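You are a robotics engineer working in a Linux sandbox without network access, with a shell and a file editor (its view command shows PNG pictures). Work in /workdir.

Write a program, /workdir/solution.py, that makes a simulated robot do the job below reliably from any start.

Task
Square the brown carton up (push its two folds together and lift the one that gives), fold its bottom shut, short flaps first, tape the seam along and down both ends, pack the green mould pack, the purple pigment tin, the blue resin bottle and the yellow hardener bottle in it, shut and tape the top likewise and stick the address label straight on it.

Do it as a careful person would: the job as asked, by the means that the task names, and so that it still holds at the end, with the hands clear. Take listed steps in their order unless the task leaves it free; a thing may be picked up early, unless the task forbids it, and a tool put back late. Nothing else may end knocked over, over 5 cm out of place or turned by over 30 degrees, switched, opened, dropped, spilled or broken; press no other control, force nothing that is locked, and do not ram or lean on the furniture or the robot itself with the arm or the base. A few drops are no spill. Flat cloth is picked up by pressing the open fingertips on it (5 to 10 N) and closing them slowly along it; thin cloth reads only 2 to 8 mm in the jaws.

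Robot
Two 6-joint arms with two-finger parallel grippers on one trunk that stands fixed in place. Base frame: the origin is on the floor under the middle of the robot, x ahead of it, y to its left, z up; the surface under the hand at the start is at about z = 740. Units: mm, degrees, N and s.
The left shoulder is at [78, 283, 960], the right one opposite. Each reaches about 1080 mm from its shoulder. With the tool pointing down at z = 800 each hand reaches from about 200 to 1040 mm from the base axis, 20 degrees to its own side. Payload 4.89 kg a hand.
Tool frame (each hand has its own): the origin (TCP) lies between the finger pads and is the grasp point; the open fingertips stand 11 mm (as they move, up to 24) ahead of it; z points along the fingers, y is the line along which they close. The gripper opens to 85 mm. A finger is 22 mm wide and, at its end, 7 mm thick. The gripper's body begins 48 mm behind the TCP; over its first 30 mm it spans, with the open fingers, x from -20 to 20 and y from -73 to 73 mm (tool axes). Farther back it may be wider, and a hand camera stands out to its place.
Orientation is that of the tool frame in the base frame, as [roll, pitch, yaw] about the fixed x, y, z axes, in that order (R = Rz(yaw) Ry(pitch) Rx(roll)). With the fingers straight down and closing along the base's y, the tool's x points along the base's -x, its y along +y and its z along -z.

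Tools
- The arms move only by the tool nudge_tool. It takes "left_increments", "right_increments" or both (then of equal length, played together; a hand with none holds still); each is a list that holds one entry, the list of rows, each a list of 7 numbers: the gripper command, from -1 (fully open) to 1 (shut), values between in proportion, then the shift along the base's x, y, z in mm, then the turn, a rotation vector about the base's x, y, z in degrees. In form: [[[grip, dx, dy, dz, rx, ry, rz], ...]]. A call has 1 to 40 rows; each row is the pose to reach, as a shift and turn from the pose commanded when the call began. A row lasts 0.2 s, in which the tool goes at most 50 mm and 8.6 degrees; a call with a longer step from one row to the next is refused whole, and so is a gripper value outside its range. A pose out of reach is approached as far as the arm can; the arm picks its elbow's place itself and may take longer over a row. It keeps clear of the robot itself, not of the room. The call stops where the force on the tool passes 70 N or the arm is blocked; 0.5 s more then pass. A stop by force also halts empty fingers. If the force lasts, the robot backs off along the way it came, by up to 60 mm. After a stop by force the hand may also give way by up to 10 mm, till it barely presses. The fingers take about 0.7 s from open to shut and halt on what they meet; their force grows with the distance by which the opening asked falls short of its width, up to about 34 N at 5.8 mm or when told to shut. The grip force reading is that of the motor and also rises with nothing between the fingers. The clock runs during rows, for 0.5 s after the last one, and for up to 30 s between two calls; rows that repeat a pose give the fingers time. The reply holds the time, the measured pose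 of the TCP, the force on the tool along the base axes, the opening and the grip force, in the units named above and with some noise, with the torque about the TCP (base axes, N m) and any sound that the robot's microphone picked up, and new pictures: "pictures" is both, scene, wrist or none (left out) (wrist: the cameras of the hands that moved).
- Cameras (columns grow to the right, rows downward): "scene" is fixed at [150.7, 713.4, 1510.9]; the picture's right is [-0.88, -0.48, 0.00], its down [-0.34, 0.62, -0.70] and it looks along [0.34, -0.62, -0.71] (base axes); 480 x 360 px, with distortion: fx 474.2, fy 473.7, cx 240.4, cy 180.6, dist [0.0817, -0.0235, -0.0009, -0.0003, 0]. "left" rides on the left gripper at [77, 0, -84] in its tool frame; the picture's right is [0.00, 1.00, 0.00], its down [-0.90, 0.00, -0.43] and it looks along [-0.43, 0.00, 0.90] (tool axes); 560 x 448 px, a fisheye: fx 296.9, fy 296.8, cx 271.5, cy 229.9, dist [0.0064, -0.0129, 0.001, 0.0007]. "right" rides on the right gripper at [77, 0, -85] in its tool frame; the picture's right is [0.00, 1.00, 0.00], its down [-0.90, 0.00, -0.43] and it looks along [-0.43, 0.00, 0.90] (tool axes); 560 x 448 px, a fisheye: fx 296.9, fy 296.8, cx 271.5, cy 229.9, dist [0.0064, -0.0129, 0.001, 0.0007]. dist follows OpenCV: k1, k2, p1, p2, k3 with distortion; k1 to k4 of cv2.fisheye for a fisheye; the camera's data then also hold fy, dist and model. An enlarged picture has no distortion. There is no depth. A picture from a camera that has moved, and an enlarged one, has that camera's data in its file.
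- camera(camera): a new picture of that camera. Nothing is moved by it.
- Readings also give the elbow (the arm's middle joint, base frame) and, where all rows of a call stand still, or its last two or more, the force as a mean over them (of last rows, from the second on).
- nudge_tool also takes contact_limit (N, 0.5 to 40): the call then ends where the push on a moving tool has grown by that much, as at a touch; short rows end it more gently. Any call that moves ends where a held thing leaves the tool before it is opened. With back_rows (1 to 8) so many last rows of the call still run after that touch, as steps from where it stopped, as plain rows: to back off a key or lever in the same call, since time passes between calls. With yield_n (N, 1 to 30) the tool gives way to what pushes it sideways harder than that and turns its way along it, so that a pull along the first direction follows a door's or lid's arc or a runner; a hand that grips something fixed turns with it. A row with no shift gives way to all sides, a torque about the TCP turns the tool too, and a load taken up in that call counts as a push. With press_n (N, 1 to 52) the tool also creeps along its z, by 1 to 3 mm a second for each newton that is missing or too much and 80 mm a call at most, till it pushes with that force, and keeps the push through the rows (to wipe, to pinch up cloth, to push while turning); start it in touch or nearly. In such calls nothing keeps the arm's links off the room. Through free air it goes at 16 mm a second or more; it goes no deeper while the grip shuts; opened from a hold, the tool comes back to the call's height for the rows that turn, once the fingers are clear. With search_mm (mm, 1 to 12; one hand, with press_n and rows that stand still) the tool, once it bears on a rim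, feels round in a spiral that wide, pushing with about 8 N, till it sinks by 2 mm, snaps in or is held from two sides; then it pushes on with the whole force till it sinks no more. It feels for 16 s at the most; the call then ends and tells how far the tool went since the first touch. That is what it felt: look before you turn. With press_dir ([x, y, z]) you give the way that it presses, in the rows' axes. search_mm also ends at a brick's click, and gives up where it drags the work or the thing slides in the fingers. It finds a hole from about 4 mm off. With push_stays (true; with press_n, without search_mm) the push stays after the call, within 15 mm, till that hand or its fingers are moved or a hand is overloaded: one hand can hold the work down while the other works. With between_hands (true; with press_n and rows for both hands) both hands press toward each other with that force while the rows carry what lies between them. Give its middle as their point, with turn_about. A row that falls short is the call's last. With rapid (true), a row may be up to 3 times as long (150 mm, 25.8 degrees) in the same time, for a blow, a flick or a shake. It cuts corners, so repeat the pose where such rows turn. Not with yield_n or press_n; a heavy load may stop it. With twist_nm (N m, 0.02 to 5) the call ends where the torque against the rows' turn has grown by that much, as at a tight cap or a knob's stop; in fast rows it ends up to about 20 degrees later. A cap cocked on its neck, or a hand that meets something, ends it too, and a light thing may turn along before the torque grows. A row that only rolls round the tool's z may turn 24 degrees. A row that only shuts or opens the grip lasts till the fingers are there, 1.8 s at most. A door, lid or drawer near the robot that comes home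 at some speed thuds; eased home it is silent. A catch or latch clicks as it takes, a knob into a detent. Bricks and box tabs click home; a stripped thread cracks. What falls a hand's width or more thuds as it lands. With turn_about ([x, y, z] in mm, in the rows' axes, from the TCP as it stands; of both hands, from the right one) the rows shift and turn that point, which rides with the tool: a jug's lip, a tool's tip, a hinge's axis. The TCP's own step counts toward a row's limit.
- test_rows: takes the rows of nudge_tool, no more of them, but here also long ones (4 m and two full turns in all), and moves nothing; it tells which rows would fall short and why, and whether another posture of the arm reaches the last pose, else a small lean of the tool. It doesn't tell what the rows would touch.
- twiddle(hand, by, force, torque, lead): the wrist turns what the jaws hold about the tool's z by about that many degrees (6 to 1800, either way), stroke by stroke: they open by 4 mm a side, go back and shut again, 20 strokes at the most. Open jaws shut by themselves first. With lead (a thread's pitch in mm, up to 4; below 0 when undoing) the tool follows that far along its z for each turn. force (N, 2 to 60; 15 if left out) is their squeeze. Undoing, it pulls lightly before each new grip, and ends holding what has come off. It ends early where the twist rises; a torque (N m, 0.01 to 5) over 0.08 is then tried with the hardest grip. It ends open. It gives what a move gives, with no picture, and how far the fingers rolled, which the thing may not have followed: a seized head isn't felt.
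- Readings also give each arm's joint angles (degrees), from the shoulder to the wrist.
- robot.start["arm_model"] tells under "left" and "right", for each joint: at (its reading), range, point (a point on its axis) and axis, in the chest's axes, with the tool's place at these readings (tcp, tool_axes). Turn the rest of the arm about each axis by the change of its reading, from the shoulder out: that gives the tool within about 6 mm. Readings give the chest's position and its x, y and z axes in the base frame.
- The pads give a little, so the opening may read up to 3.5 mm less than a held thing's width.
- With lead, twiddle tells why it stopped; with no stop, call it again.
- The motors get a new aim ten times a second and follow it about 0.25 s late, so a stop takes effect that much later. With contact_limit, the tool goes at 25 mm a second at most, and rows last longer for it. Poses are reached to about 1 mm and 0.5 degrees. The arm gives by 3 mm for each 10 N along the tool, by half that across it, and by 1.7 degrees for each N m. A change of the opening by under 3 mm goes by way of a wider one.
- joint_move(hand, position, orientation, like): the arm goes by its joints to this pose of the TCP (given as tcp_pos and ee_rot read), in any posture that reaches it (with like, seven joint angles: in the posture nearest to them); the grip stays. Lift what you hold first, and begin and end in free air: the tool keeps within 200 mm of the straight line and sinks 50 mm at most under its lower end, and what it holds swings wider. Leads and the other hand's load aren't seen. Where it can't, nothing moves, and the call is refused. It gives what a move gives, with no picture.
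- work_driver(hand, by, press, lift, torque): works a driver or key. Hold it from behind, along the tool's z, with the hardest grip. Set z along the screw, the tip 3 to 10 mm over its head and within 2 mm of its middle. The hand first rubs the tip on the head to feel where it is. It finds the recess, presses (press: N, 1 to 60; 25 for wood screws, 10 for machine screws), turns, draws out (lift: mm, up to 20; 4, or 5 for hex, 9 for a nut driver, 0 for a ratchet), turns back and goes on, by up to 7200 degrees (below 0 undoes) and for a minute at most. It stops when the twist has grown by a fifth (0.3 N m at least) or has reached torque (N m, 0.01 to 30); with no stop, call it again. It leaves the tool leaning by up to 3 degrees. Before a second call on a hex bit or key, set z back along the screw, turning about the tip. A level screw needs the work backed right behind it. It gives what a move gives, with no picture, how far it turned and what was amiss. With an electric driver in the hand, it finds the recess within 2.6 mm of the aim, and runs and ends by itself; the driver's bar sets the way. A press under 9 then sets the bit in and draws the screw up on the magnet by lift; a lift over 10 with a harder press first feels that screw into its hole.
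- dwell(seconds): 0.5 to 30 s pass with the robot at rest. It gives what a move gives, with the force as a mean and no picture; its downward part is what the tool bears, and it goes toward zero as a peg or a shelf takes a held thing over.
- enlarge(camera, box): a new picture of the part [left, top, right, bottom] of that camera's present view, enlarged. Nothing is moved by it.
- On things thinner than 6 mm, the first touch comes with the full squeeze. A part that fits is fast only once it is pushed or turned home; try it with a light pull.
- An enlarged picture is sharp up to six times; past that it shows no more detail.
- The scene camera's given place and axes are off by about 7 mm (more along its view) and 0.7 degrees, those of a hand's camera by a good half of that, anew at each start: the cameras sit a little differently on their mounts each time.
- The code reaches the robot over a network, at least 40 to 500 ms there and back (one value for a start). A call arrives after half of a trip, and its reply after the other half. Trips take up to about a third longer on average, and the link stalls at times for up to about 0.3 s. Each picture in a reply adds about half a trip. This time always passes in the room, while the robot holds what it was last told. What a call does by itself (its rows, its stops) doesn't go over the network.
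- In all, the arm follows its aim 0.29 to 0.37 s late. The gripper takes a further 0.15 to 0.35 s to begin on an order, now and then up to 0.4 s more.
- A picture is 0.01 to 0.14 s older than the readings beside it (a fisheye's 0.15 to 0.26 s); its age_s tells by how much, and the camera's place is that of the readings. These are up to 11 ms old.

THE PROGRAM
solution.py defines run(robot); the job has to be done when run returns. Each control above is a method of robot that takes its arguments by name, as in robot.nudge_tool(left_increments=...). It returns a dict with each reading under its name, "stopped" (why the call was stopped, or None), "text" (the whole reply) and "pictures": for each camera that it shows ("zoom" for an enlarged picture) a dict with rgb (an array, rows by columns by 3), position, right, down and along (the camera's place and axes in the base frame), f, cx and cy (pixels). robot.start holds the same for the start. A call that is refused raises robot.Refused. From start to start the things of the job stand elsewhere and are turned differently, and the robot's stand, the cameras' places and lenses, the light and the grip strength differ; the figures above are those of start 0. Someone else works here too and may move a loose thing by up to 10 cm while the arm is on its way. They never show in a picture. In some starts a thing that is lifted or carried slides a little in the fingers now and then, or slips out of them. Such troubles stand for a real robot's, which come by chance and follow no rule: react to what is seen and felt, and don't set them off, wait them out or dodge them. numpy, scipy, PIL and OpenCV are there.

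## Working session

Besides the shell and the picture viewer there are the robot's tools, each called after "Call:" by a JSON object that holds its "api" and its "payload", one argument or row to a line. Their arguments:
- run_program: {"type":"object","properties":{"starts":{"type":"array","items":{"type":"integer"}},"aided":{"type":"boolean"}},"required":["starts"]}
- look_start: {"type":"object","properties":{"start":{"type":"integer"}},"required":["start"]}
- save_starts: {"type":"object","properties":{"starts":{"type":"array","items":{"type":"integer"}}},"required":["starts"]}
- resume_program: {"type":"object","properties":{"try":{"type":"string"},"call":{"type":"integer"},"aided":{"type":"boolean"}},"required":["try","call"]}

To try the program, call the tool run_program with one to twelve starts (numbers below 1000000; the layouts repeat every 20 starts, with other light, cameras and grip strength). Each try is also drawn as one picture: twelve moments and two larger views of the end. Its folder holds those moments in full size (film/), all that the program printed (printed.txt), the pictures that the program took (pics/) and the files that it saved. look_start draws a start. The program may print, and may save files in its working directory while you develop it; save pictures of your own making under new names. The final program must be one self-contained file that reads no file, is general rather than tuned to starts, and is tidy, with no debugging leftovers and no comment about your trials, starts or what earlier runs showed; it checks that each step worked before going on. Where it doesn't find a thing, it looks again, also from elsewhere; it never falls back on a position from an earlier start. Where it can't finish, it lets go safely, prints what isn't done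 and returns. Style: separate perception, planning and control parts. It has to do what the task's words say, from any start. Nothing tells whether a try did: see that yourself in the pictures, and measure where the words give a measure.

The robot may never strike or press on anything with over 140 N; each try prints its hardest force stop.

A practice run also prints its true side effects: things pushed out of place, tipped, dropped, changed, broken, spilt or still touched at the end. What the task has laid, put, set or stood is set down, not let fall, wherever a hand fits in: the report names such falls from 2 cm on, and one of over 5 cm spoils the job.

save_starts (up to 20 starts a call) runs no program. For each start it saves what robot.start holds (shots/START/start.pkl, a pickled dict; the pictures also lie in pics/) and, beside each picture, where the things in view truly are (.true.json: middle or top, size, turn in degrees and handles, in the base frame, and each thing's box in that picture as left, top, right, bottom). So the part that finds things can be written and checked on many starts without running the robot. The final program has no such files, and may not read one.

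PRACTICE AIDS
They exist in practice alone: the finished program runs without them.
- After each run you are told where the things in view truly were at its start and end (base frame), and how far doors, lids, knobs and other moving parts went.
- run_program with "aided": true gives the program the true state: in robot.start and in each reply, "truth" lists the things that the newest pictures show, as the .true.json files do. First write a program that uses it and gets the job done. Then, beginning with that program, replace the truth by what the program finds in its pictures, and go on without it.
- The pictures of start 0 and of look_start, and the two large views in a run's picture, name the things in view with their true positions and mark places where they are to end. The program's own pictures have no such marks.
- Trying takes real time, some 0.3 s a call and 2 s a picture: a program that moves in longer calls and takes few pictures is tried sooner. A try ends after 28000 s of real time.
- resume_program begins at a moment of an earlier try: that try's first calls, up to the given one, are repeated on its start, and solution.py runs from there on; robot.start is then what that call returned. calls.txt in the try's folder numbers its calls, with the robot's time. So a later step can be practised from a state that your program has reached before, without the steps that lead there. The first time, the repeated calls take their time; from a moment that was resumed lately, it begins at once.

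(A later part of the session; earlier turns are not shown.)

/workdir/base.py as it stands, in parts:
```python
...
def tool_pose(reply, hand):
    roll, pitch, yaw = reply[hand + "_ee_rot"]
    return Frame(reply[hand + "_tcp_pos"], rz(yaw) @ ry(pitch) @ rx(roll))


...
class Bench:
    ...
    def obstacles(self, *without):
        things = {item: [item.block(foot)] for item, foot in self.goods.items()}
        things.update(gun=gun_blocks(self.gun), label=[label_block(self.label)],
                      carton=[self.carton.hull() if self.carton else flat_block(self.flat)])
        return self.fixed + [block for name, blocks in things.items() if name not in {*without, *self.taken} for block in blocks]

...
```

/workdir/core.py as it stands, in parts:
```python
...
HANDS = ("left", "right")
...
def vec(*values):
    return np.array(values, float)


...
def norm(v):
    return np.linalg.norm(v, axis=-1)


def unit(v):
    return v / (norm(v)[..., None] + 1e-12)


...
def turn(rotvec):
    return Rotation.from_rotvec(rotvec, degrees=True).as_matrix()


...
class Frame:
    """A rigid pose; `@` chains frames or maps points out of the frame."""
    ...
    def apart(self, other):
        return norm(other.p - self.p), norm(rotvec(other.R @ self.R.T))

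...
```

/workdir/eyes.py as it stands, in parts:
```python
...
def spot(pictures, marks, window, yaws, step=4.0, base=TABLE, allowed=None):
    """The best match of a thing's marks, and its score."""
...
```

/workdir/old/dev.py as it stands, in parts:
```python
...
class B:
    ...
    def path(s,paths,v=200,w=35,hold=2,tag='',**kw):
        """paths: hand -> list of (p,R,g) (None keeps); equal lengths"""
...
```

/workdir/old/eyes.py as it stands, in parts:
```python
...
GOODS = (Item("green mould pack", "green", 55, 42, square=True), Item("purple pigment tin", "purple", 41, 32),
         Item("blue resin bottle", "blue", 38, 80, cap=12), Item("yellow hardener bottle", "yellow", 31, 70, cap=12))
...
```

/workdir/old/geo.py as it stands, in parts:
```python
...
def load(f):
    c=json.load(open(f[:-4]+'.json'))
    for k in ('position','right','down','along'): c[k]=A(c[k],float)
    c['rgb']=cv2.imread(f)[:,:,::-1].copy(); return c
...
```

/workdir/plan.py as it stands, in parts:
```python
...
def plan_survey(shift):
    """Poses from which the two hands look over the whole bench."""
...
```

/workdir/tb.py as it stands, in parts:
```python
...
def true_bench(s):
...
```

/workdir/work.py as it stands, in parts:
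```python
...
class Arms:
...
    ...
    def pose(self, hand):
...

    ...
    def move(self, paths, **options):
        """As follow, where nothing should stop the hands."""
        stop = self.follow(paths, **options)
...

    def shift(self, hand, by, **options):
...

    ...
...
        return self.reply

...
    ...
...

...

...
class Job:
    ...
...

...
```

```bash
''','''    return Series([best_hold(gun("near", "up", "corner", "held"), -55, (-10, -20, 0)),
                   roomiest([Motion({"right": 22}, loads, roll={"right": gun("free")})], obstacles),
                   best_hold(gun("off", "cut", "down", "hop", "edge"), 60, (0, 10, -10))])
''')
s=s.replace('''        motion.gun = gun @ Frame((-48, -18, 0), rz(skew)) @ Frame((48, 18, 0))
''','''        motion.gun, motion.grip = gun @ Frame((-48, -18, 0), rz(skew)) @ Frame((48, 18, 0)), grip
''')
s=s.replace('''# ================================================================ planning: goods and label
''','''def pivoting(pick, grip_point, angles):
    """Tool poses that keep the pick's orientation while the gun pivots in the jaws with its head on the table."""
    tip = vec(141, -18, -GUN_HEIGHT)
    return [Frame(pick.gun @ (tip + ry(angle) @ (grip_point - tip)), pick.grip.R) for angle in angles]


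# ================================================================ planning: goods and label
''')
s=s.replace("motion.hand, motion.grip, motion.foot = hand, grip, foot.turned(yaw)","motion.hand, motion.grip, motion.foot, motion.tilt = hand, grip, foot.turned(yaw), tilt")
s=s.replace("((0, 180) if item.place[1] <= 0 or True else (180, 0))","(0, 180)")
old=s[s.index('def plan_parking('):s.index('def pinching(')]
new='''def plan_parking(item, pick, bench, busy):
    """The way down to a free place for an item, clear of some motions and good for picking it up again."""
    obstacles, low = bench.obstacles(item), busy.balls
    low = low[low[:, 2] - low[:, 3] < TABLE + 140]

    def room(place):
        block = item.block(place)
        if not bench.supports(block.corners()):
            return -np.inf
        free = min(balls_to(low, [block]), balls_to(block.balls(), obstacles) - 15)
        return min(free, *(picking(item, place, pick.hand, 0, tilt).room(obstacles) for tilt in (0, pick.tilt))) if free > TIGHT else free

    places = [pick.foot + vec(x, y, 0) for x in range(-400, 401, 20) for y in range(-400, 401, 20)]
    place, margin = best_of(sorted(places, key=lambda place: norm(place.p - pick.foot.p)), room, 20)
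    require(margin > 2, f"there is no room to move the {item.name} aside")
    return picking(item, place, pick.hand, 0, pick.tilt)


'''
s=s.replace(old,new)
old=s[s.index('def plan_carries('):s.index('def plan_standing_up(')]
new='''def plan_carries(start, routes, kind, obstacles):
    """The carries along the best of several series of places."""
    def carries(route):
        series = Series()
        for before, after in zip([start, *route], route):
            series.append(plan_carry(before, after, kind, obstacles))
            if series.margin < 0:
                break
        return series

    return best_of(map(carries, routes), lambda series: series.margin, 15)[0]


'''
s=s.replace(old,new)
s=s.replace('''    motion.freight = np.vstack([carried(pose, hull.balls(6)) for pose in flight[::2]])
''','''    motion.freight, motion.goal = np.vstack([carried(pose, hull.balls(6)) for pose in flight[::2]]), goal
''')
s=s.replace('''    """Places through which the squared carton comes''','''    """The carries by which the squared carton comes''')
old=s[s.index('def carries(start, route'):]
new='''def bottom_up(spot, upper=OPEN):
    return Carton(spot, upper).set_down()


def upright(spot, upper=OPEN):
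    return Carton(spot, upper, SHUT).set_down()


def early_steps(bench, spot):
    """Planners for the motions at a work spot while the goods still stand about."""
    return [lambda *without: plan_taping(bottom_up(spot), USUAL_GRIP, bench.obstacles("carton", "gun", *without)),
            lambda *without: plan_turning_over(bottom_up(spot, SHUT), bench.obstacles("carton", *without)),
            lambda *without: plan_folding(bottom_up(spot), SHORT, bench.obstacles("carton", *without)),
            lambda *without: plan_folding(bottom_up(spot), LONG, bench.obstacles("carton", *without)),
            lambda *without: roomiest([splaying(upright(spot))], bench.obstacles("carton", *without))]


def late_steps(bench, spot):
    return [lambda *without: plan_taping(upright(spot), USUAL_GRIP, bench.obstacles("carton", "gun", *without)),
            lambda *without: plan_folding(upright(spot, SPLAYED), SHORT, bench.obstacles("carton", *without)),
            lambda *without: plan_folding(upright(spot, SPLAYED), LONG, bench.obstacles("carton", *without)),
            lambda *without: plan_labelling(upright(spot), 90, bench.obstacles("carton", "label", *without))]


def plan_work_spot(bench):
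    """Where on the table the carton is folded, packed and taped: with room, and with few goods in the way."""
    order, best = list(range(9)), 0

    def room(spot):
        nonlocal best
        steps, margin = late_steps(bench, spot) + early_steps(bench, spot), np.inf
        for k in list(order):
            margin = min(margin, steps[k](*GOODS).margin)
            if margin <= best:
                order.insert(0, order.pop(order.index(k)))
                break
        best = max(best, margin)
        return margin

    def cost(spot):
        zone = Block(spot @ Frame(10 * X), (290, 290, 100), 40)
        crowd = sum(zone.distance(foot.p) < item.width / 2 for item, foot in bench.goods.items())
        return np.hypot(spot.p[0] - 515, spot.p[1] - 30) + 2.5 * abs(spot.yaw) + 60 * crowd

    obstacles, outline = bench.obstacles("carton", *GOODS), Block(Frame((0, 0, 50)), (220, 250, 100)).balls(5)
    spots = [on_table(x, y, yaw) for x in range(390, 700, 25) for y in range(-95, 230, 25) for yaw in range(-45, 46, 15)]
    spots = (spot for spot in sorted(spots, key=cost)
             if bench.supports(spot @ patch((-100, 100), (-70, 70))) and balls_to(carried(spot, outline), obstacles) > 0)
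    spot, margin = best_of(itertools.islice(spots, 300), room, 14)
    require(margin > 2, "there is no room on the table to work on the carton")
    return spot


def plan_making_up(bench, flat, spot):
    """The motions that bring the flat carton to its place, square it and stand it on the work spot."""
    planners = [lambda *without: plan_squaring(flat, bench.obstacles("carton", *without)),
                lambda *without: plan_standing_up(squared(flat), spot, bench.obstacles("carton", *without))]
    if flat is not bench.flat:
        planners.append(lambda *without: plan_drag(bench.flat, flat, bench.obstacles("carton", *without)))
    return Series(map(sparing, planners))
'''
s=s.replace(old,new)
s=s.replace('''    return Motion({holder: 40, lifter: 40},
                  down=''','''    motion = Motion({holder: 40, lifter: 40},
                  down=''')
s=s.replace('''arc(88, 150), arc(88, 190)]})
''','''arc(88, 150), arc(88, 190)]})
    motion.holder, motion.lifter, motion.freight = holder, lifter, squared(flat).hull().balls(4) + (0, 0, 0, -4)
    return motion
''')
s=s.replace('''    motion = roomiest((dragging(hand, yaw) for hand in HANDS for yaw in (0, 90, -90)), obstacles)
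    motion.freight = np.vstack([flat_block(place).balls(2) for place in places])
    return motion
''','''    return roomiest((dragging(hand, yaw) for hand in HANDS for yaw in (0, 90, -90)), obstacles)
''')
s=s.replace('''        return Motion({hand: 85}, down={hand: [flat @ grip + 110 * Z, flat @ grip + 12 * Z]},
                      slide={hand: [place @ grip for place in places]}, up={hand: [goal @ grip + 110 * Z]})
''','''        motion = Motion({hand: 85}, down={hand: [flat @ grip + 110 * Z, flat @ grip + 12 * Z]},
                        slide={hand: [place @ grip for place in places]}, up={hand: [goal @ grip + 110 * Z]})
        motion.hand, motion.freight = hand, np.vstack([flat_block(place).balls(2) for place in places[1:]])
        return motion
''')
open('plan.py','w').write(s)
s=open('base.py').read()
s=s.replace("OPEN, SHUT = (0, 0, 0, 0), (90, 90, 90, 90)","OPEN, SHUT, SPLAYED = (0, 0, 0, 0), (90, 90, 90, 90), (0, -58, 0, -58)")
open('base.py','w').write(s)
EOF
cat > work.py <<'EOF'
from eyes import *
from plan import *

# ================================================================ control: the arms


class Lost(Failed):
    """What a hand held has left it."""


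class Arms:
    """Keeps track of what both hands were told and of what they hold, and moves them."""

    def __init__(self, robot):
        self.robot, self.reply = robot, robot.start
        self.aim = {hand: self.pose(hand) for hand in HANDS}
        self.openings, self.loads, self.heard = {hand: 85.0 for hand in HANDS}, {}, ""

    def pose(self, hand):
        return tool_pose(self.reply, hand)

    def force(self, hand):
        return vec(*self.reply[hand + "_ft_force"])

    def width(self, hand):
        return self.reply[hand + "_opening"]

    def row(self, hand, pose):
        aim = self.aim[hand]
        grip = np.clip(1 - self.openings[hand] / 42.5, -1, 1)
        return [float(value) for value in (grip, *(pose.p - aim.p), *rotvec(pose.R @ aim.R.T))]

    def follow(self, paths, speed=200.0, spin=38.0, hold=0, openings=None, **options):
        """Goes through waypoints and stands still for `hold` rows. Returns why the robot stopped early, or None."""
        def rows_through(paths):
            dense = densify({hand: [self.aim[hand], *path] for hand, path in paths.items()}, speed * 0.2, spin * 0.2)
            return {hand: path[1:] for hand, path in dense.items()}

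        self.openings.update(openings or {})
        rows = rows_through({hand: path + path[-1:] * hold for hand, path in paths.items()})
        while any(rows.values()):
            increments = {hand + "_increments": [[self.row(hand, pose) for pose in path[:40]]] for hand, path in rows.items()}
            self.reply = self.robot.nudge_tool(**increments, **options)
            self.heard += self.reply.get("heard") or ""
            stop = self.reply["stopped"] or ("out of reach" if "out of reach" in self.reply["text"] else None)
            self.aim.update({hand: self.pose(hand) if stop else path[:40][-1] for hand, path in rows.items()})
            left = re.search(r"row (\d+) \((\w+) hand\): the held thing left", stop or "")
            if left and left[2] in self.loads:
                del self.loads[left[2]]
                raise Lost(f"it slipped out of the {left[2]} hand")
            if stop and not left:
                return stop
            rows = rows_through({hand: path[int(left[1]) - 1:] for hand, path in rows.items()}) if left else {hand: path[40:] for hand, path in rows.items()}
        return None

    def move(self, paths, **options):
        """As follow, where nothing should stop the hands."""
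        stop = self.follow(paths, **options)
        require(not stop, f"a move was stopped ({stop})")

    def shift(self, hand, by, **options):
        self.move({hand: [self.aim[hand] + by]}, **options)

    def touch(self, hand, by, limit=3):
        """Moves slowly until the hand meets something."""
        require(self.follow({hand: [self.aim[hand] + by]}, speed=15, contact_limit=limit), "a hand met nothing where it should")

    def press(self, hand, force):
        """Sets the force with which a hand that rests on something bears down."""
        for _ in range(4):
            missing = force - self.force(hand)[2]
            if abs(missing) < 2.5:
                break
            self.shift(hand, -np.clip(0.3 * missing, -3, 3) * Z, hold=3)

    def grip(self, hand, opening):
        self.move({hand: [self.aim[hand]]}, openings={hand: opening}, hold=3)

    def settle(self, hands, **options):
        """Lets free hands come to rest, and takes over where they really are."""
        self.move({hand: [self.aim[hand]] for hand in hands}, **options)
        self.aim.update({hand: self.pose(hand) for hand in hands if hand not in self.loads})
        return self.reply

    def travel(self, goals, obstacles, openings=None):
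        """Brings hands to poses through free air."""
        openings = {hand: width for hand, width in (openings or {}).items() if hand not in self.loads}
        widths = {hand: min(85, max(self.width(hand), openings.get(hand, 0))) for hand in HANDS}
        for way in plan_trip(self.aim, goals, widths, self.loads, obstacles):
            self.move(way, speed=240, spin=42, openings={hand: openings[hand] for hand in way if hand in openings})


class Roller:
    """Rolls the held gun over the carton with set forces, allowing for the give of the arm and of the jaws."""

    TWIST = 4.3e-5  # radians for each N mm

    def __init__(self, arms, carton, grip):
        self.arms, self.carton, self.grip, self.offset = arms, carton, grip, np.zeros(3)

    def give(self, pose, force):
        gun = pose @ self.grip.inverse()
        lever, along, total = gun @ ROLLER - pose.p, pose.R[:, 2], force + GUN_WEIGHT
        torque = np.cross(lever, force) + np.cross(gun @ ROLL - pose.p, GUN_WEIGHT)
        return 0.15 * (total + dot(total, along) * along) + self.TWIST * np.cross(torque, lever)

    def normal(self, slope):
        return self.carton.frame.R @ vec(sin(slope), 0, cos(slope))

    def pose(self, x, z, tilt, slope, force):
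        pose = gun_pose(self.carton, x, z, tilt) @ self.grip + self.offset
        return pose - self.give(pose, force * self.normal(slope))

    def roll(self, stations, hold=0):
        self.arms.move({"right": [self.pose(*station) for station in stations]}, speed=25, spin=20, hold=hold)

    def bear(self, station, tolerance):
        """Rolls to a station and corrects the course until the force is within the tolerance."""
        normal, wanted = self.normal(station[3]), station[4]
        for _ in range(6):
            self.roll([station], hold=3)
            pose, excess = self.arms.aim["right"], dot(self.arms.force("right") - GUN_WEIGHT, normal) - wanted
            self.offset += normal * excess * dot(self.give(pose, normal) - self.give(pose, 0 * normal), normal)
            if abs(excess) < tolerance * wanted:
                return
        raise Failed("the roller does not bear on the carton")

    def run_over(self, stations):
        for k, station in enumerate(stations):
            self.bear(station, 0.6 if k else 0.3)

    def cut(self, stations):
        """Tips the gun until its blade is heard to part the tape."""
        self.arms.heard = ""
        for station in stations:
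            self.roll([station], hold=3)
            if "snap" in self.arms.heard:
                break


# ================================================================ control: looking about

DIAGONAL = {"left": 55, "right": -125}
OVERHEAD = [Block(Frame((800, 0, TABLE)), (700, 2000, 540))]


class Lookout:
    """Takes the hands' cameras to where they see things, and keeps the bench up to date."""

    def __init__(self, arms):
        self.arms, self.cameras, self.bench = arms, Cameras(), None

    def snap(self, hands):
        return self.cameras.pictures(self.arms.settle(hands, pictures="wrist"), self.arms.loads)

    def survey(self):
        arms, replies = self.arms, [self.arms.reply]
        arms.move({hand: [Frame((*pose.p[:2], 1130), pose.R)] for hand, pose in arms.aim.items()})
        for shift in (vec(0, 0, 0), vec(-50, 60, 30)):
            for station in plan_survey(shift):
                arms.travel(station, OVERHEAD)
                replies.append(arms.settle(HANDS, pictures="wrist"))
            self.bench, missing = find_bench(self.cameras.learn(replies))
            if not missing:
                return self.bench
        raise Failed("no picture shows the " + " or the ".join(missing))

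    def look(self, target, bearings=DIAGONAL):
        """Pictures of a point from the free hands."""
        obstacles = self.bench.obstacles()
        poses = plan_look(target, {hand: bearing for hand, bearing in bearings.items() if hand not in self.arms.loads}, obstacles)
        self.arms.travel(poses, obstacles, dict.fromkeys(poses, 85))
        pictures = self.snap(poses)
        self.refresh(pictures)
        return pictures

    def search(self, target, find, name):
        """Looks at a point from one pair of sides after another until `find` has a result."""
        for bearings in (DIAGONAL, {"left": 125, "right": -55}, {"left": 90, "right": -90}):
            found = find(self.look(target, bearings))
            if found is not None:
                return found
        raise Failed(f"no picture shows the {name}")

    def refresh(self, pictures):
        """Notes goods that have been moved."""
        for item, foot in self.bench.goods.items():
            found = None if item in self.bench.taken else find_item(pictures, item, around(foot.p, 120))
            if found is not None and norm(found.p - foot.p) > 8:
                self.bench.goods[item] = found

    def find(self, thing, pictures):
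        """The pose that pictures show for a thing near its known place, or None."""
        bench, window = self.bench, around(self.bench.pose(thing).p, 120)
        if thing == "gun":
            return find_gun(pictures, window, bench.gun.yaw + np.arange(-60, 61, 6))
        if thing == "label":
            return find_label(pictures, window, bench.label.yaw + np.arange(-30, 31, 6))
        if thing in GOODS:
            return find_item(pictures, thing, window)
        if bench.carton is None:
            return find_flat(pictures, window)
        carton, score = place_carton(pictures, bench.carton, 24, 9)
        if score < CARTON_SEEN:
            carton, score = place_carton(pictures, place_carton(pictures, bench.carton, 120, 36)[0], 12, 4)
        return carton.frame if score >= CARTON_SEEN else None

    def locate(self, thing):
        self.bench.put(thing, self.search(self.bench.pose(thing).p, lambda pictures: self.find(thing, pictures), thing))

    def confirm(self, thing, hands):
        """Whether a thing is still in its place, as seen from where the hands are; if not, it is looked for."""
        known, found = self.bench.pose(thing), self.find(thing, self.snap(hands))
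        if found is not None and norm(found.p - known.p) < 6:
            return True
        self.locate(thing)
        return norm(self.bench.pose(thing).p - known.p) < 3

    def inspect(self, upper, walls):
        """Finds the standing carton and the angles of the flaps that were just moved."""
        def find(pictures):
            carton = self.bench.carton
            for _ in range(2):
                carton, score = place_carton(pictures, find_flaps(pictures, carton, walls), 15, 6)
            return carton if score >= CARTON_SEEN else None

        self.bench.carton = self.bench.carton.changed(upper=upper)
        self.bench.carton = self.search(self.bench.carton.frame.p, find, "carton")
        return self.bench.carton.upper[list(walls)]


# ================================================================ control: the job


class Job:
    def __init__(self, robot):
        self.arms = Arms(robot)
        self.lookout = Lookout(self.arms)
        self.bench = self.flat_place = self.spot = self.busy = None

    def steps(self):
        return [("find the things", self.prepare), ("square the carton up", self.square), ("stand it bottom up", self.stand_up),
                ("fold its bottom shut", self.shut), ("tape its bottom", self.tape), ("turn it over", self.turn_over), ("open its top wide", self.splay),
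                *((f"pack the {item.name}", functools.partial(self.pack, item)) for item in GOODS),
                ("fold its top shut", self.shut), ("tape its top", self.tape), ("stick the label on", self.label)]

    def prepare(self):
        bench = self.bench = self.lookout.survey()
        self.flat_place, self.spot = plan_flat_place(bench), plan_work_spot(bench)
        self.busy = Series([*map(sparing, early_steps(bench, self.spot)), plan_making_up(bench, self.flat_place, self.spot)])
        self.clear(self.busy)
        self.busy.pop()

    # ---------------------------------------------------------------- coming near

    def go_to(self, motion):
        """Brings hands to the start of a motion, and an idle one out of its way."""
        arms, obstacles = self.arms, self.bench.obstacles()
        goals = {hand: motion.start.get(hand) or plan_rest(hand, arms.aim[hand], motion, obstacles) for hand in HANDS}
        arms.travel({hand: goal for hand, goal in goals.items() if goal is not arms.aim[hand]}, obstacles, motion.openings)

    def approach(self, thing, planner, *leaving):
        """Makes room for a motion on a thing and goes to its start; again if the thing has been moved meanwhile."""
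        for _ in range(4):
            motion = sparing(lambda *without: planner(self.bench.obstacles(thing, *(item for item in without if item not in leaving))))
            require(motion.margin > 0, f"there is no room for the hands at the {thing}")
            self.clear(motion, thing, *leaving)
            self.go_to(motion)
            if self.lookout.confirm(thing, motion.start):
                self.go_to(motion) if max(norm(self.arms.aim[hand].p - pose.p) for hand, pose in motion.start.items()) > 10 else None
                return motion
        raise Failed(f"the {thing} does not stay in its place")

    def clear(self, plan, *leaving):
        """Moves aside the goods that stand in the way of a plan."""
        for item in GOODS:
            if item not in (*leaving, *self.bench.taken) and balls_to(plan.balls, [item.block(self.bench.goods[item])]) < 8:
                self.park(item, Series([plan, self.busy]), *leaving)

    # ---------------------------------------------------------------- goods

    def take(self, item, pick):
        arms, hand = self.arms, pick.hand
        above, grasp = pick["down"][hand]
        arms.move({hand: [grasp.toward(above, 0.3)]})
        arms.move({hand: [grasp]}, contact_limit=6)
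        arms.grip(hand, 0)
        require(abs(arms.width(hand) - item.width + 1) < 5, f"the fingers missed the {item.name}")
        arms.loads[hand] = carried(pick.grip.inverse(), item.block(Frame()).balls())
        self.bench.taken.add(item)
        arms.move({hand: [above]}, speed=150)

    def set_down(self, item, hand, way):
        """Lowers a held item along a way that ends just above its place, and lets go of it."""
        arms = self.arms
        arms.move({hand: way[1:]}, speed=120)
        arms.touch(hand, -24 * Z)
        del arms.loads[hand]
        arms.grip(hand, item.width + 10)
        arms.move({hand: [arms.aim[hand] @ Frame(-(item.depth + 8) * Z), way[0]]})

    def park(self, item, busy, *leaving):
        bench = self.bench
        pick = self.approach(item, lambda obstacles: plan_pick(item, bench.goods[item], ("right", "left"), (3, 20, -20, 35, -35), obstacles), item, *leaving)
        put = plan_parking(item, pick, bench, busy)
        self.take(item, pick)
        self.go_to(put)
        above, place = put["down"][pick.hand]
        self.set_down(item, pick.hand, [above, place + 12 * Z])
        bench.taken.remove(item)
        bench.goods[item] = put.foot
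        self.lookout.confirm(item, put.start)

    def pack(self, item):
        bench = self.bench

        def planner(obstacles):
            return plan_pick(item, bench.goods[item], ("right", "left"), (packing_tilt(item),), obstacles)

        if planner(bench.obstacles(*GOODS)).margin < TIGHT:
            self.park(item, self.busy)
        pick = self.approach(item, planner, item)
        self.take(item, pick)
        put = plan_put(item, bench.carton, pick.hand, bench.obstacles("carton"))
        self.go_to(put)
        self.set_down(item, pick.hand, put["down"][pick.hand])
        self.lookout.snap([pick.hand])

    # ---------------------------------------------------------------- making up the carton

    def drag(self):
        arms, bench = self.arms, self.bench
        motion = self.approach("carton", lambda obstacles: plan_drag(bench.flat, self.flat_place, obstacles))
        hand = motion.hand
        arms.move(motion["down"])
        arms.touch(hand, -24 * Z)
        arms.press(hand, 10)
        arms.move({hand: [Frame((*pose.p[:2], arms.aim[hand].p[2]), pose.R) for pose in motion["slide"][hand]]}, speed=50, spin=15, hold=1)
        arms.move(motion["up"])
        bench.flat = self.flat_place
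        self.lookout.locate("carton")

    def square(self):
        arms, bench = self.arms, self.bench
        if self.flat_place is not bench.flat:
            self.drag()
        motion = self.approach("carton", lambda obstacles: plan_squaring(bench.flat, obstacles))
        arms.move(motion["down"])
        rises = {}
        for hand in HANDS:
            arms.touch(hand, -25 * Z)
            rises[hand] = (arms.pose(hand) @ patch((-11, 11), (0,), tip_reach(40)))[:, 2].min() - TABLE
            arms.shift(hand, 2 * Z)

        def stage(name):
            return {hand: [pose + rises[hand] * Z for pose in path] for hand, path in motion[name].items()}

        arms.move(stage("squeeze"), speed=25, hold=1)
        arms.move(stage("open"), speed=40)
        arms.move(stage("rise"), speed=70, spin=20)
        arms.move(stage("hand_over"), speed=150)
        arms.move(stage("over"), speed=50)
        arms.follow({motion.lifter: stage("press")[motion.lifter]}, speed=25, contact_limit=8)
        arms.shift(motion.lifter, 0 * Z, hold=15)
        arms.move(stage("back"), speed=70)
        bench.carton = squared(bench.flat)

        def find(pictures):
            carton, score = find_skew(pictures, bench.carton)
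            return carton if score >= CARTON_SEEN else None

        bench.carton = self.lookout.search(bench.carton.frame.p, find, "squared carton")
        require(abs(bench.carton.skew) < 12, "the carton does not stay square")

    def carry(self, goal, kind):
        """Takes the carton between both hands and sets it down in a new pose."""
        arms, bench = self.arms, self.bench
        motion = self.approach("carton", lambda obstacles: plan_carry(bench.carton, goal, kind, obstacles))
        arms.move(motion["near"])
        arms.move(motion["squeeze"], speed=40, hold=3)
        axis = unit(arms.aim["left"].p - arms.aim["right"].p)
        for _ in range(4):
            missing = 12 - dot(arms.force("left") - arms.force("right"), axis) / 2
            if abs(missing) < 3.5:
                break
            arms.move({hand: [arms.aim[hand] - SIDE[hand] * np.clip(0.25 * missing, -2, 2) * axis] for hand in HANDS}, hold=3)
        require(abs(missing) < 6, "the hands get no hold on the carton")
        nips = {hand: path[0].inverse() @ arms.aim[hand] for hand, path in motion["squeeze"].items()}

        def stage(name):
            return {hand: [pose @ nips[hand] for pose in path] for hand, path in motion[name].items()}

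        arms.move(stage("carry"), speed=120, spin=28, hold=1)
        arms.follow(stage("down"), speed=15, contact_limit=2.5)
        arms.move({hand: [arms.aim[hand] + (path[0].p - motion["down"][hand][0].p) * (1, 1, 0), path[1]] for hand, path in motion["off"].items()}, speed=60)
        arms.move(motion["away"])
        bench.carton = goal
        self.lookout.locate("carton")

    def carry_through(self, planner, kind):
        series = sparing(lambda *without: planner(self.bench.carton, self.bench.obstacles("carton", *without)))
        require(series.margin > 0, "there is no room to turn the carton")
        self.clear(series)
        for motion in series:
            self.carry(motion.goal, kind)

    def stand_up(self):
        self.carry_through(lambda carton, obstacles: plan_standing_up(carton, self.spot, obstacles), SHORT)
        self.bench.carton = self.bench.carton.forward()

    def turn_over(self):
        self.carry_through(plan_turning_over, LONG)
        self.bench.carton = self.bench.carton.reversed().forward()
        self.busy = Series([splaying(self.bench.carton)])

    def fold(self, kind):
        """Folds a pair of flaps in. Returns the angles to which they spring back."""
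        arms, bench = self.arms, self.bench
        motion = self.approach("carton", lambda obstacles: plan_folding(bench.carton, kind, obstacles))
        arms.move(motion["beside"])
        jammed = arms.follow(motion["fold"], speed=50, **({"contact_limit": 14} if kind == LONG else {}))
        if not jammed:
            arms.follow(motion["crease"], speed=25, contact_limit=6 if kind == SHORT else 14)
            arms.move({hand: [arms.aim[hand]] for hand in HANDS}, hold=10 if kind == SHORT else 36)
            start = np.argmin([norm(pose.p - arms.aim["left"].p) for pose in motion["back"]["left"]])
            arms.move({hand: path[start:] for hand, path in motion["back"].items()}, speed=70)
        arms.move(motion["away"])
        return self.lookout.inspect(bench.carton.with_flaps(kind, 86 if kind == SHORT else 10 if jammed else 40).upper, (kind, kind + 2))

    def shut(self):
        for _ in range(3):
            if self.fold(SHORT).min() >= 80 and self.fold(LONG).min() >= 27:
                return
        raise Failed("the flaps do not stay folded")

    def splay(self):
        arms, bench = self.arms, self.bench
        motion = self.approach("carton", lambda obstacles: roomiest([splaying(bench.carton)], obstacles))
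        arms.move(motion["inside"])
        arms.move(motion["bend"], speed=50, hold=4)
        for name in ("back", "clear", "away"):
            arms.move(motion[name], speed=100)
        require(self.lookout.inspect(SPLAYED, (1, 3)).max() < -30, "the long flaps do not stay open")

    # ---------------------------------------------------------------- taping

    def take_gun(self):
        arms, bench = self.arms, self.bench
        pick = self.approach("gun", lambda obstacles: plan_gun_pick(bench.gun, obstacles))
        arms.move({"right": [pick.grip + 40 * Z]})
        arms.move({"right": [pick.grip]}, contact_limit=8)
        arms.grip("right", 0)
        require(abs(arms.width("right") - 22) < 4, "the fingers missed the gun's handle")
        arms.loads["right"] = carried(USUAL_GRIP.inverse(), GUN_BALLS)
        bench.taken.add("gun")
        arms.move({"right": [*pivoting(pick, pick.gun.inverse() @ pick.grip.p, (10, 20, 30, 40)), pick.grip + 200 * Z + 30 * pick.gun.R[:, 0]]}, speed=80, hold=2)
        return pick

    def gun_grip(self):
        grip = find_grip(self.lookout.snap(["right"])[0], self.arms.pose("right"))
        require(grip is not None, "the gun does not sit right in the hand")
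        self.arms.loads["right"] = carried(grip.inverse(), GUN_BALLS)
        return grip

    def return_gun(self, pick):
        arms, bench = self.arms, self.bench
        self.go_to(Motion({"right": 22}, arms.loads, down={"right": [pick.grip + 170 * Z, pick.grip]}))
        grip = self.gun_grip()
        droop = (pick.gun @ grip).apart(pick.grip)[1]
        way = [pose + 2 * Z for pose in pivoting(pick, grip.p, np.linspace(droop + 3, 1, 4))]
        arms.move({"right": [way[0] + 20 * Z]}, speed=100)
        arms.move({"right": way}, speed=50, hold=1)
        del arms.loads["right"]
        arms.grip("right", 60)
        arms.shift("right", 130 * Z)
        bench.taken.remove("gun")
        bench.gun = pick.gun

    def hold_down(self, hold):
        for pose, opening in hold[1:]:
            self.arms.move({"left": [pose]}, speed=50, openings={"left": opening}, hold=3 * (pose is hold[-1][0]))
        self.arms.press("left", 12)

    def lay_strip(self):
        """Runs one strip of tape up the far end, along the seam and down the near end."""
        arms, bench, route, grip = self.arms, self.bench, tape_route(), self.gun_grip()
        first, middle, last = plan_taping(bench.carton, grip, bench.obstacles("carton"))
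        roller = Roller(arms, bench.carton, grip)
        arms.travel({"left": first.hold[0][0], "right": roller.pose(*route["near"][0])}, bench.obstacles(), {"left": 85})
        require(self.lookout.confirm("carton", ["left"]), "the carton was moved")
        self.hold_down(first.hold)
        bench.carton = bench.carton.changed(upper=SHUT)
        arms.move({"right": [roller.pose(*route["near"][1])]})
        roller.run_over(route["up"])
        roller.roll(route["corner"])
        roller.run_over(route["held"])
        arms.shift("left", 60 * Z)
        arms.travel({"left": plan_rest("left", arms.aim["left"], middle, bench.obstacles())}, bench.obstacles())
        roller.run_over(route["free"])
        arms.travel({"left": last.hold[3][0] + 40 * Z}, bench.obstacles(), {"left": 44})
        arms.settle(["left"])
        self.hold_down(last.hold[-3:])
        roller.roll(route["edge"] + route["hop"])
        roller.run_over(route["down"])
        roller.cut(route["cut"])
        arms.move({"right": [roller.pose(*station) for station in route["off"]]}, speed=60)
        arms.shift("left", 70 * Z)

    def tape(self):
        bench = self.bench

        def find(pictures):
            shares = find_tape(pictures, bench.carton)
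            return None if None in shares else min(shares)

        for _ in range(3):
            self.clear(sparing(lambda *without: plan_taping(bench.carton, USUAL_GRIP, bench.obstacles("carton", "gun", *without))))
            pick = self.take_gun()
            self.lay_strip()
            self.return_gun(pick)
            self.lookout.locate("carton")
            if self.lookout.search(bench.carton.frame.p, find, "ends of the carton") > 0.85:
                return
        raise Failed("the tape does not stick all along")

    # ---------------------------------------------------------------- the label

    def label(self):
        arms, bench = self.arms, self.bench
        peel = self.approach("label", lambda obstacles: plan_peeling(bench.label, obstacles))
        arms.move(peel["near"])
        arms.move(peel["pinch"], speed=50, hold=1)
        arms.grip("right", 0)
        arms.loads["right"] = np.array([(y, 0, z, 12) for y in (-16, 16) for z in (35, 60, 85, 105)], float)
        bench.taken.add("label")
        arms.move(peel["draw"], speed=25)
        arms.move(peel["up"], speed=120)
        self.lookout.snap(["right"])
        lay = plan_labelling(bench.carton, peel.roll, bench.obstacles("carton"))
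        self.go_to(lay)
        self.lookout.snap(HANDS)
        arms.move(lay["lay"], speed=40, hold=1)
        arms.move({"left": lay["press"]["left"]})
        arms.touch("left", -20 * Z, 6)
        del arms.loads["right"]
        arms.grip("right", 16)
        arms.move({"right": lay["out"]["right"]}, speed=30)
        arms.shift("left", 30 * Z)
        arms.travel({"right": Frame((450, -330, 1100), DOWN)}, bench.obstacles())
        for x in (-33, 0, 33):
            arms.move({"left": [lay.dab(x, 25), lay.dab(x, 8)]})
            arms.touch("left", -20 * Z, 6)
            arms.shift("left", 25 * Z)
        arms.shift("left", 50 * Z)
        label = self.lookout.search(lay.place.p, lambda pictures: find_stuck_label(pictures, lay.place), "label on the carton")
        require(abs(wrap(label.yaw - lay.place.yaw, 180)) < 8, "the label is crooked")


def run(robot):
    job = Job(robot)
    steps = job.steps()
    for k, (name, step) in enumerate(steps):
        try:
            step()
        except (Failed, robot.Refused) as trouble:
            print(f"Stopped because {trouble}. Not done: {'; '.join(name for name, _ in steps[k:])}.")
            break
EOF
python3 - <<'EOF'
s=open('/workdir/base.py').read()
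s=s.replace('''    def block(self, foot):
''','''    def __str__(self):
        return self.name

    def block(self, foot):
''')
s=s.replace('''    def obstacles(self, *without):
''','''    def pose(self, thing):
        """Where a thing is: one of the goods, or "carton", "gun" or "label"."""
        return {**self.goods, "carton": self.carton.frame if self.carton else self.flat, "gun": self.gun, "label": self.label}[thing]

    def put(self, thing, pose):
        if thing in GOODS:
            self.goods[thing] = pose
        elif thing == "carton" and self.carton:
            self.carton = self.carton.changed(frame=pose)
        else:
            setattr(self, "flat" if thing == "carton" else thing, pose)

    def obstacles(self, *without):
''')
open('/workdir/base.py','w').write(s)
s=open('/workdir/eyes.py').read()
s=s.replace('''def in_sight(''','''CARTON_SEEN = 0.12  # the least score of a carton's edges


def in_sight(''')
open('/workdir/eyes.py','w').write(s)
EOF
python3 -c "import work"; python3 - <<'EOF'
import pickle,json
R=pickle.load(open('/workdir/runs/043_start0/survey.pkl','rb'))
r=R[2]; print({k:(v if k not in('pictures','truth','text') else '...') for k,v in r.items()})
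for t in r['truth']:
    if 'brown' in t['name'] or 'gun' in t['name'] or 'blue' in t['name']: print(t)
print({k:(v if k!='rgb' else v.shape) for k,v in r['pictures']['left'].items()})
EOF
```

```text
/dev/vda        252G  2.0G   80G   3% /
{'stopped': None, 'text': '...', 'clock': 9.8, 'left_tcp_pos': [582.1, 327.9, 1155.1], 'left_ee_rot': [-174.1, 13.4, 108.6], 'left_ft_force': [-0.5, 0.0, 0.6], 'left_mean force': [-0.3, 0.02, -0.04], 'left_ft_torque': [-0.02, 0.02, 0.03], 'left_opening': 85.4, 'left_grasp_force': 0.0, 'left_joint angles': [-11.3, 2.7, 0.0, 85.5, 83.9, 76.0, -83.8], 'left_elbow': [84.5, 418.7, 1383.7], 'right_tcp_pos': [581.6, -328.0, 1155.6], 'right_ee_rot': [174.3, 13.6, -108.6], 'right_ft_force': [0.1, -0.3, 0.0], 'right_mean force': [-0.11, 0.14, -0.13], 'right_ft_torque': [0.0, 0.01, 0.01], 'right_opening': 85.3, 'right_grasp_force': 0.0, 'right_joint angles': [-11.4, 2.4, 0.0, 85.8, 84.2, 75.9, -84.0], 'right_elbow': [75.4, -417.0, 1386.3], "left joints allow a turn about the tool's z of": [90.0, -260.0], "right joints allow a turn about the tool's z of": [260.0, -90.0], 'chest position': [-0.1, 0.1, 960.1], 'chest axes': [[1.0, 0.0, 0.0], [0.0, 1.0, 0.0], [0.0, 0.0, 1.0]], 'truth': '...', 'pictures': '...'}
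{'name': 'brown carton', 'centre': [426.0, 125.0, 742.0], 'size': [190.0, 101.0, 4.0], 'yaw': -96.0, 'tilt': 0, 'foot_top_z': [740.0, 743.0]}
{'name': 'brown carton inside', 'top': [381.0, 129.0, 808.0], 'size': [178.0, 118.0], 'yaw': -96.0}
{'name': 'blue resin bottle', 'centre': [419.0, -162.0, 780.0], 'size': [38.0, 38.0, 80.0], 'yaw': -58.0, 'tilt': 0, 'foot_top_z': [740.0, 820.0]}
{'name': 'red tape gun', 'centre': [464.0, 329.0, 769.0], 'size': [307.0, 125.0, 58.0], 'yaw': -2.0, 'tilt': 0, 'foot_top_z': [740.0, 798.0], 'handles': [[370.0, 315.0, 769.0]]}
{'position': array([ 559.8,  421.2, 1216.8]), 'right': array([ 0.9506,  0.2939, -0.1006]), 'down': array([ 0.2904, -0.7257,  0.6237]), 'along': array([ 0.1103, -0.622 , -0.7752]), 'f': 296.9, 'cx': 271.5, 'cy': 229.9, 'fy': 296.8, 'dist': array([ 0.0064, -0.0129,  0.001 ,  0.0007]), 'model': 'fisheye', 'age_s': 0.218, 'rgb': (448, 560, 3)}
```

```bash
cd /workdir && python3 - <<'EOF'
s=open('work.py').read()
s=s.replace('''        return vec(*self.reply[hand + "_ft_force"])''','''        return vec(*self.reply.get(hand + "_mean force", self.reply[hand + "_ft_force"]))''')
open('work.py','w').write(s)
EOF
mv core.py dbg.py old/ 2>/dev/null
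cat > fake.py <<'EOF'
"""dry run of the control code on a kinematic stand-in"""
import sys,time,pickle; sys.path.insert(0,'/workdir')
import work
from work import *
from tb import true_bench,why
from scipy.spatial.transform import Rotation
class Robot:
    class Refused(Exception): pass
    def __init__(s,n):
        s.start=pickle.load(open(f'/workdir/shots/{n}/start.pkl','rb')); s.P={h:tool_pose(s.start,h) for h in HANDS}; s.w={h:85 for h in HANDS}; s.t=0; s.n=0; s.pics=0
    def nudge_tool(s,pictures=None,contact_limit=None,**k):
        s.n+=1
        for key,rows in k.items():
            h=key.split('_')[0]; rows=np.array(rows[0]); assert 1<=len(rows)<=40
            prev=np.zeros(7)
            for r in rows:
                assert norm(r[1:4]-prev[1:4])<=50 and Frame(R=turn(r[4:])).apart(Frame(R=turn(prev[4:])))[1]<=8.6; prev=r
            s.P[h]=Frame(s.P[h].p+r[1:4],turn(r[4:])@s.P[h].R); s.w[h]=max((1-r[0])*42.5,0); s.pics+=bool(pictures)
        s.t+=len(rows)*.2+.8
        o={'stopped':None,'text':'','heard':'snap','pictures':{}}
        for h in HANDS: o.update({h+'_tcp_pos':s.P[h].p,h+'_ee_rot':Rotation.from_matrix(s.P[h].R).as_euler('xyz',degrees=True),h+'_opening':s.w[h],h+'_ft_force':[0,0,12]})
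        return o
def soft(c,m):
    if not c and 'room' in m: print('   !!',m)
work.require=soft
def bench_of(n):
    try:
        b=pickle.load(open(f'/workdir/v/bench{n}.pkl','rb')); b.goods={it:b.goods[it.name] for it in GOODS}; return b
    except FileNotFoundError: return true_bench(n)
def go(n):
    r=Robot(n); b=bench_of(n)
    def survey(s): s.bench=b; s.arms.move({h:[p] for h,p in plan_survey(vec(0,0,0))[-1].items()}); return b
    Lookout.survey=survey; Lookout.refresh=lambda s,p:None; Lookout.find=lambda s,t,p:s.bench.pose(t); Lookout.snap=lambda s,h:(s.arms.settle(h,pictures='wrist'),[None])[1]
    work.find_skew=lambda p,c:(c,1); work.find_flaps=lambda p,c,w:c; work.place_carton=lambda p,c,*a:(c,1); work.find_tape=lambda p,c:[1,1,1]
    work.find_grip=lambda *a:USUAL_GRIP; work.find_stuck_label=lambda p,pl:pl
    Roller.bear=lambda s,st,t:s.roll([st],3)
    Arms.touch=lambda s,h,by,l=3:s.shift(h,unit(by)*8)
    job=Job(r); t=time.time(); out=[]
    ap=Job.approach
    def approach(s,thing,*a):
        m=ap(s,thing,*a); out.append('%s%.0f'%(str(thing)[0],m.margin)); return m
    Job.approach=approach
    try:
        for name,step in job.steps(): step(); out.append('|')
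    except Failed as e:
        import traceback; out.append('FAILED %s: %s %s'%(name,e,[f.name+':%d'%f.lineno for f in traceback.extract_tb(e.__traceback__)][1:]))
    Job.approach=ap
    print(n,'sim %.0f calls %d pics %d cpu %.0f'%(r.t,r.n,r.pics,time.time()-t),' '.join(out),flush=True); return job
if __name__=='__main__':
    for n in sys.argv[1:]: go(int(n))
EOF
export OMP_NUM_THREADS=1; timeout 550 python3 fake.py 1 2
```

```text
   !! there is no room for the hands at the gun
   !! there is no room for the hands at the green mould pack
1 sim 714 calls 356 pics 79 cpu 72 g29 b24 | c37 c18 | c18 c18 | c26 c45 | g-6 | c22 c18 | c39 | g-1 g27 | p18 | b22 | y10 | c26 c45 | g45 | l28 |
2 sim 708 calls 350 pics 78 cpu 31 y26 | c21 | c21 c19 c41 | c26 c45 | g23 | c24 c21 | c45 | g17 g26 | p28 | b18 | y15 | c26 c45 | g45 | l35 |
```

```bash
cd /workdir && python3 - <<'EOF'
s=open('fake.py').read()
s=s.replace("out.append('%s%.0f'%(str(thing)[0],m.margin)); return m","out.append('%s%.0f'%(str(thing)[:2],m.margin))\n        if m.margin<5: print('   ',thing,why(m,s.bench.obstacles(thing)),s.bench.pose(thing).p,s.spot.p)\n        return m")
open('fake.py','w').write(s)
EOF
export OMP_NUM_THREADS=1; (timeout 570 python3 fake.py 1 3 4 5 6 7 > /tmp/a.txt 2>&1 &  timeout 570 python3 fake.py 8 9 11 13 15 16 > /tmp/b.txt 2>&1; wait); cat /tmp/a.txt /tmp/b.txt
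```

```text
   !! there is no room for the hands at the gun
    gun r lim264(j2@0/5) self495 fore98 trunk100 table64 | ob -6 [197. 137. 219.] ball [468. 111. 995.  42.] [537.  262.5 769. ] [515.  55. 740.]
   !! there is no room for the hands at the green mould pack
    green mould pack l lim163(j5@0/5) self490 fore136 trunk100 table73 | ob -1 [197. 244. 167.] ball [624. -39. 775.  12.] [636.2 -51.5 740. ] [515.  55. 740.]
1 sim 714 calls 356 pics 79 cpu 71 gr29 bl24 | ca37 ca18 | ca18 ca18 | ca26 ca45 | gu-6 | ca22 ca18 | ca39 | gr-1 gr27 | pu18 | bl22 | ye10 | ca26 ca45 | gu45 | la28 |
   !! there is no room for the hands at the gun
    gun r lim279(j1@4/5) self496 fore98 trunk100 table64 | ob -7 [197. 137. 219.] ball [451.  96. 994.  42.] [503. 263. 769.] [515.  30. 740.]
3 sim 709 calls 344 pics 77 cpu 20 pu20 | ca30 ca20 | ca23 ca24 | ca26 ca45 | gu-7 | ca32 ca21 | ca45 | gr24 | pu30 | bl14 bl22 | ye28 | ca26 ca45 | gu45 | la24 |
   !! there is no room for the hands at the gun
    gun r lim303(j1@4/5) self497 fore92 trunk100 table64 | ob -3 [197. 137. 219.] ball [389.  88. 998.  42.] [445.  231.2 769. ] [440.  30. 740.]
   !! there is no room to turn the carton
   !! there is no room for the hands at the carton
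    carton l lim-1(j2@0/22) self2 fore107 trunk10 table65 | r lim38(j2@0/22) self99 fore91 trunk10 table64 | mutual134 | ob -7 [104.  56.  58.] ball [544.  92. 778.   6.] [440.  30. 856.] [440.  30. 740.]
   !! there is no room for the hands at the carton
    carton l lim-60(j4@17/18) self353 fore-57 trunk-132 table-82 | r lim-52(j4@17/18) self364 fore-59 trunk-132 table-82 | mutual-97 | ob 10 [109. 109.  50.] ball [455. 147. 804.   6.] [495.   30.  838.5] [440.  30. 740.]
   !! there is no room for the hands at the carton
    carton l lim-85(j3@16/27) self300 fore-63 trunk-106 table-264 | r lim27(j5@16/27) self336 fore28 trunk-37 table18 | mutual-94 | ob 70 [104.  56.  58.] ball [480.  41. 771.   6.] [495.   30.  838.5] [440.  30. 740.]
   !! there is no room for the hands at the carton
    carton l lim-56(j4@17/28) self501 fore2 trunk-10 table45 | r lim-42(j4@17/28) self505 fore-0 trunk-10 table45 | mutual-72 | ob -18 [126.  22.  36.] ball [385. 216. 788.  19.] [495.   30.  838.5] [440.  30. 740.]
4 sim 619 calls 292 pics 65 cpu 97 gr25 | ca10 | ca19 ca24 ca26 | ca21 ca45 | gu-3 | ca-1 | ca-2000 | gr13 | pu21 | bl15 bl30 | ye16 ye31 | ca-2000 ca-144 | gu19 FAILED tape its top: there is no free way for the hands ['tape:519', 'lay_strip:498', 'travel:89', 'plan_trip:124']
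    blue resin bottle r lim207(j2@0/5) self492 fore77 trunk100 table95 | ob 1 [ 14. 424. 330.] ball [724. 102. 791.   6.] [700.  83. 740.] [515.  55. 740.]
5 sim 696 calls 336 pics 74 cpu 14 ye21 | ca14 | ca23 ca27 | ca26 ca45 | gu13 | ca24 ca22 | ca45 | gr12 | pu7 | bl1 bl26 | ye27 | ca26 ca45 | gu45 | la24 |
   !! there is no room for the hands at the green mould pack
    green mould pack r lim9(j5@4/5) self201 fore107 trunk100 table62 | ob -1 [100.  54.   6.] ball [ 562. -208.  811.   12.] [ 574.8 -192.2  740. ] [490.  30. 740.]
6 sim 750 calls 360 pics 81 cpu 85 bl45 | ca6 ca24 | ca19 ca25 ca18 | ca26 ca45 | gu21 | ca33 ca22 | ca45 | gr-1 gr29 | pu28 | bl38 | ye45 | ca26 ca44 | gu45 | la16 |
   !! there is no room for the hands at the gun
    gun r lim312(j1@4/5) self497 fore92 trunk83 table64 | ob -3 [197. 137. 219.] ball [350.  91. 998.  42.] [381.  246.2 769. ] [440.  30. 740.]
7 sim 664 calls 326 pics 72 cpu 62 gr21 | ca17 | ca19 ca20 | ca21 ca45 | gu-3 | ca17 ca14 | ca30 | gr21 | pu33 | bl26 | ye32 | ca21 ca42 | gu45 | la32 |
8 sim 706 calls 351 pics 76 cpu 94 gr45 bl27 ye34 | ca10 | ca23 ca31 | ca26 ca45 | gu24 | ca21 ca21 | ca28 | gr32 | pu17 | bl19 | ye22 | ca26 ca23 | gu45 | la28 |
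   !! there is no room for the hands at the yellow hardener bottle
    yellow hardener bottle r lim-0(j5@0/5) self490 fore105 trunk100 table53 | ob -53 [197. 244. 167.] ball [540. -45. 794.   6.] [551. -71. 740.] [490.  30. 740.]
9 sim 752 calls 366 pics 78 cpu 115 pu21 bl42 ye25 | ca13 | ca20 ca17 | ca26 ca45 | gu29 | ca18 ca17 | ca23 | gr33 | pu28 | bl9 | ye-0 ye31 | ca26 ca45 | gu45 | la5 |
11 sim 703 calls 349 pics 76 cpu 50 gr27 pu45 bl24 | ca16 | ca25 ca45 | ca20 ca45 | gu16 | ca45 ca22 | ca45 | gr40 | pu28 | bl23 | ye27 | ca20 ca45 | gu21 | la21 |
   !! there is no room for the hands at the gun
    gun r lim1(j2@0/5) self491 fore91 trunk100 table61 | ob -13 [197. 137. 219.] ball [456. 230. 981.  42.] [557.2 433.  769. ] [515. 155. 740.]
   !! there is no room for the hands at the label
    label r lim150(j4@9/10) self504 fore1 trunk100 table105 | ob -17 [197. 137. 109.] ball [501.  78. 845.  19.] [674.8 -18.  740. ] [515. 155. 740.]
13 sim 741 calls 380 pics 83 cpu 112 gr35 pu24 bl23 ye45 | ca17 gr21 ca26 | ca18 ca45 | ca17 ca45 | gu-13 | ca26 ca17 | ca45 | gr20 | pu23 | bl26 | ye24 | ca17 ca45 | gu32 | la-17 |
   !! there is no room for the hands at the green mould pack
    green mould pack r lim39(j2@0/5) self109 fore101 trunk71 table38 | ob -1 [197. 244. 167.] ball [ 431. -110.  830.   19.] [ 481.5 -158.8  740. ] [515.  30. 740.]
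15 sim 733 calls 358 pics 81 cpu 91 | ca6 ca16 | ca17 ca18 ca33 | ca26 ca45 | gu22 | ca18 ca23 | ca35 | ye34 gr-1 gr34 | pu13 | bl26 | ye41 | ca26 ca25 | gu45 | la42 |
   !! there is no room for the hands at the gun
    gun r lim143(j5@0/5) self498 fore106 trunk100 table64 | ob -14 [197. 137. 219.] ball [487. 114. 982.  42.] [525.8 336.2 769. ] [565.  30. 740.]
16 sim 668 calls 324 pics 72 cpu 7 | ca40 | ca38 ca45 | ca20 ca45 | gu-14 | ca44 ca36 | ca45 | gr17 gr25 | pu21 | bl26 | ye23 | ca20 ca45 | gu44 | la29 |
```

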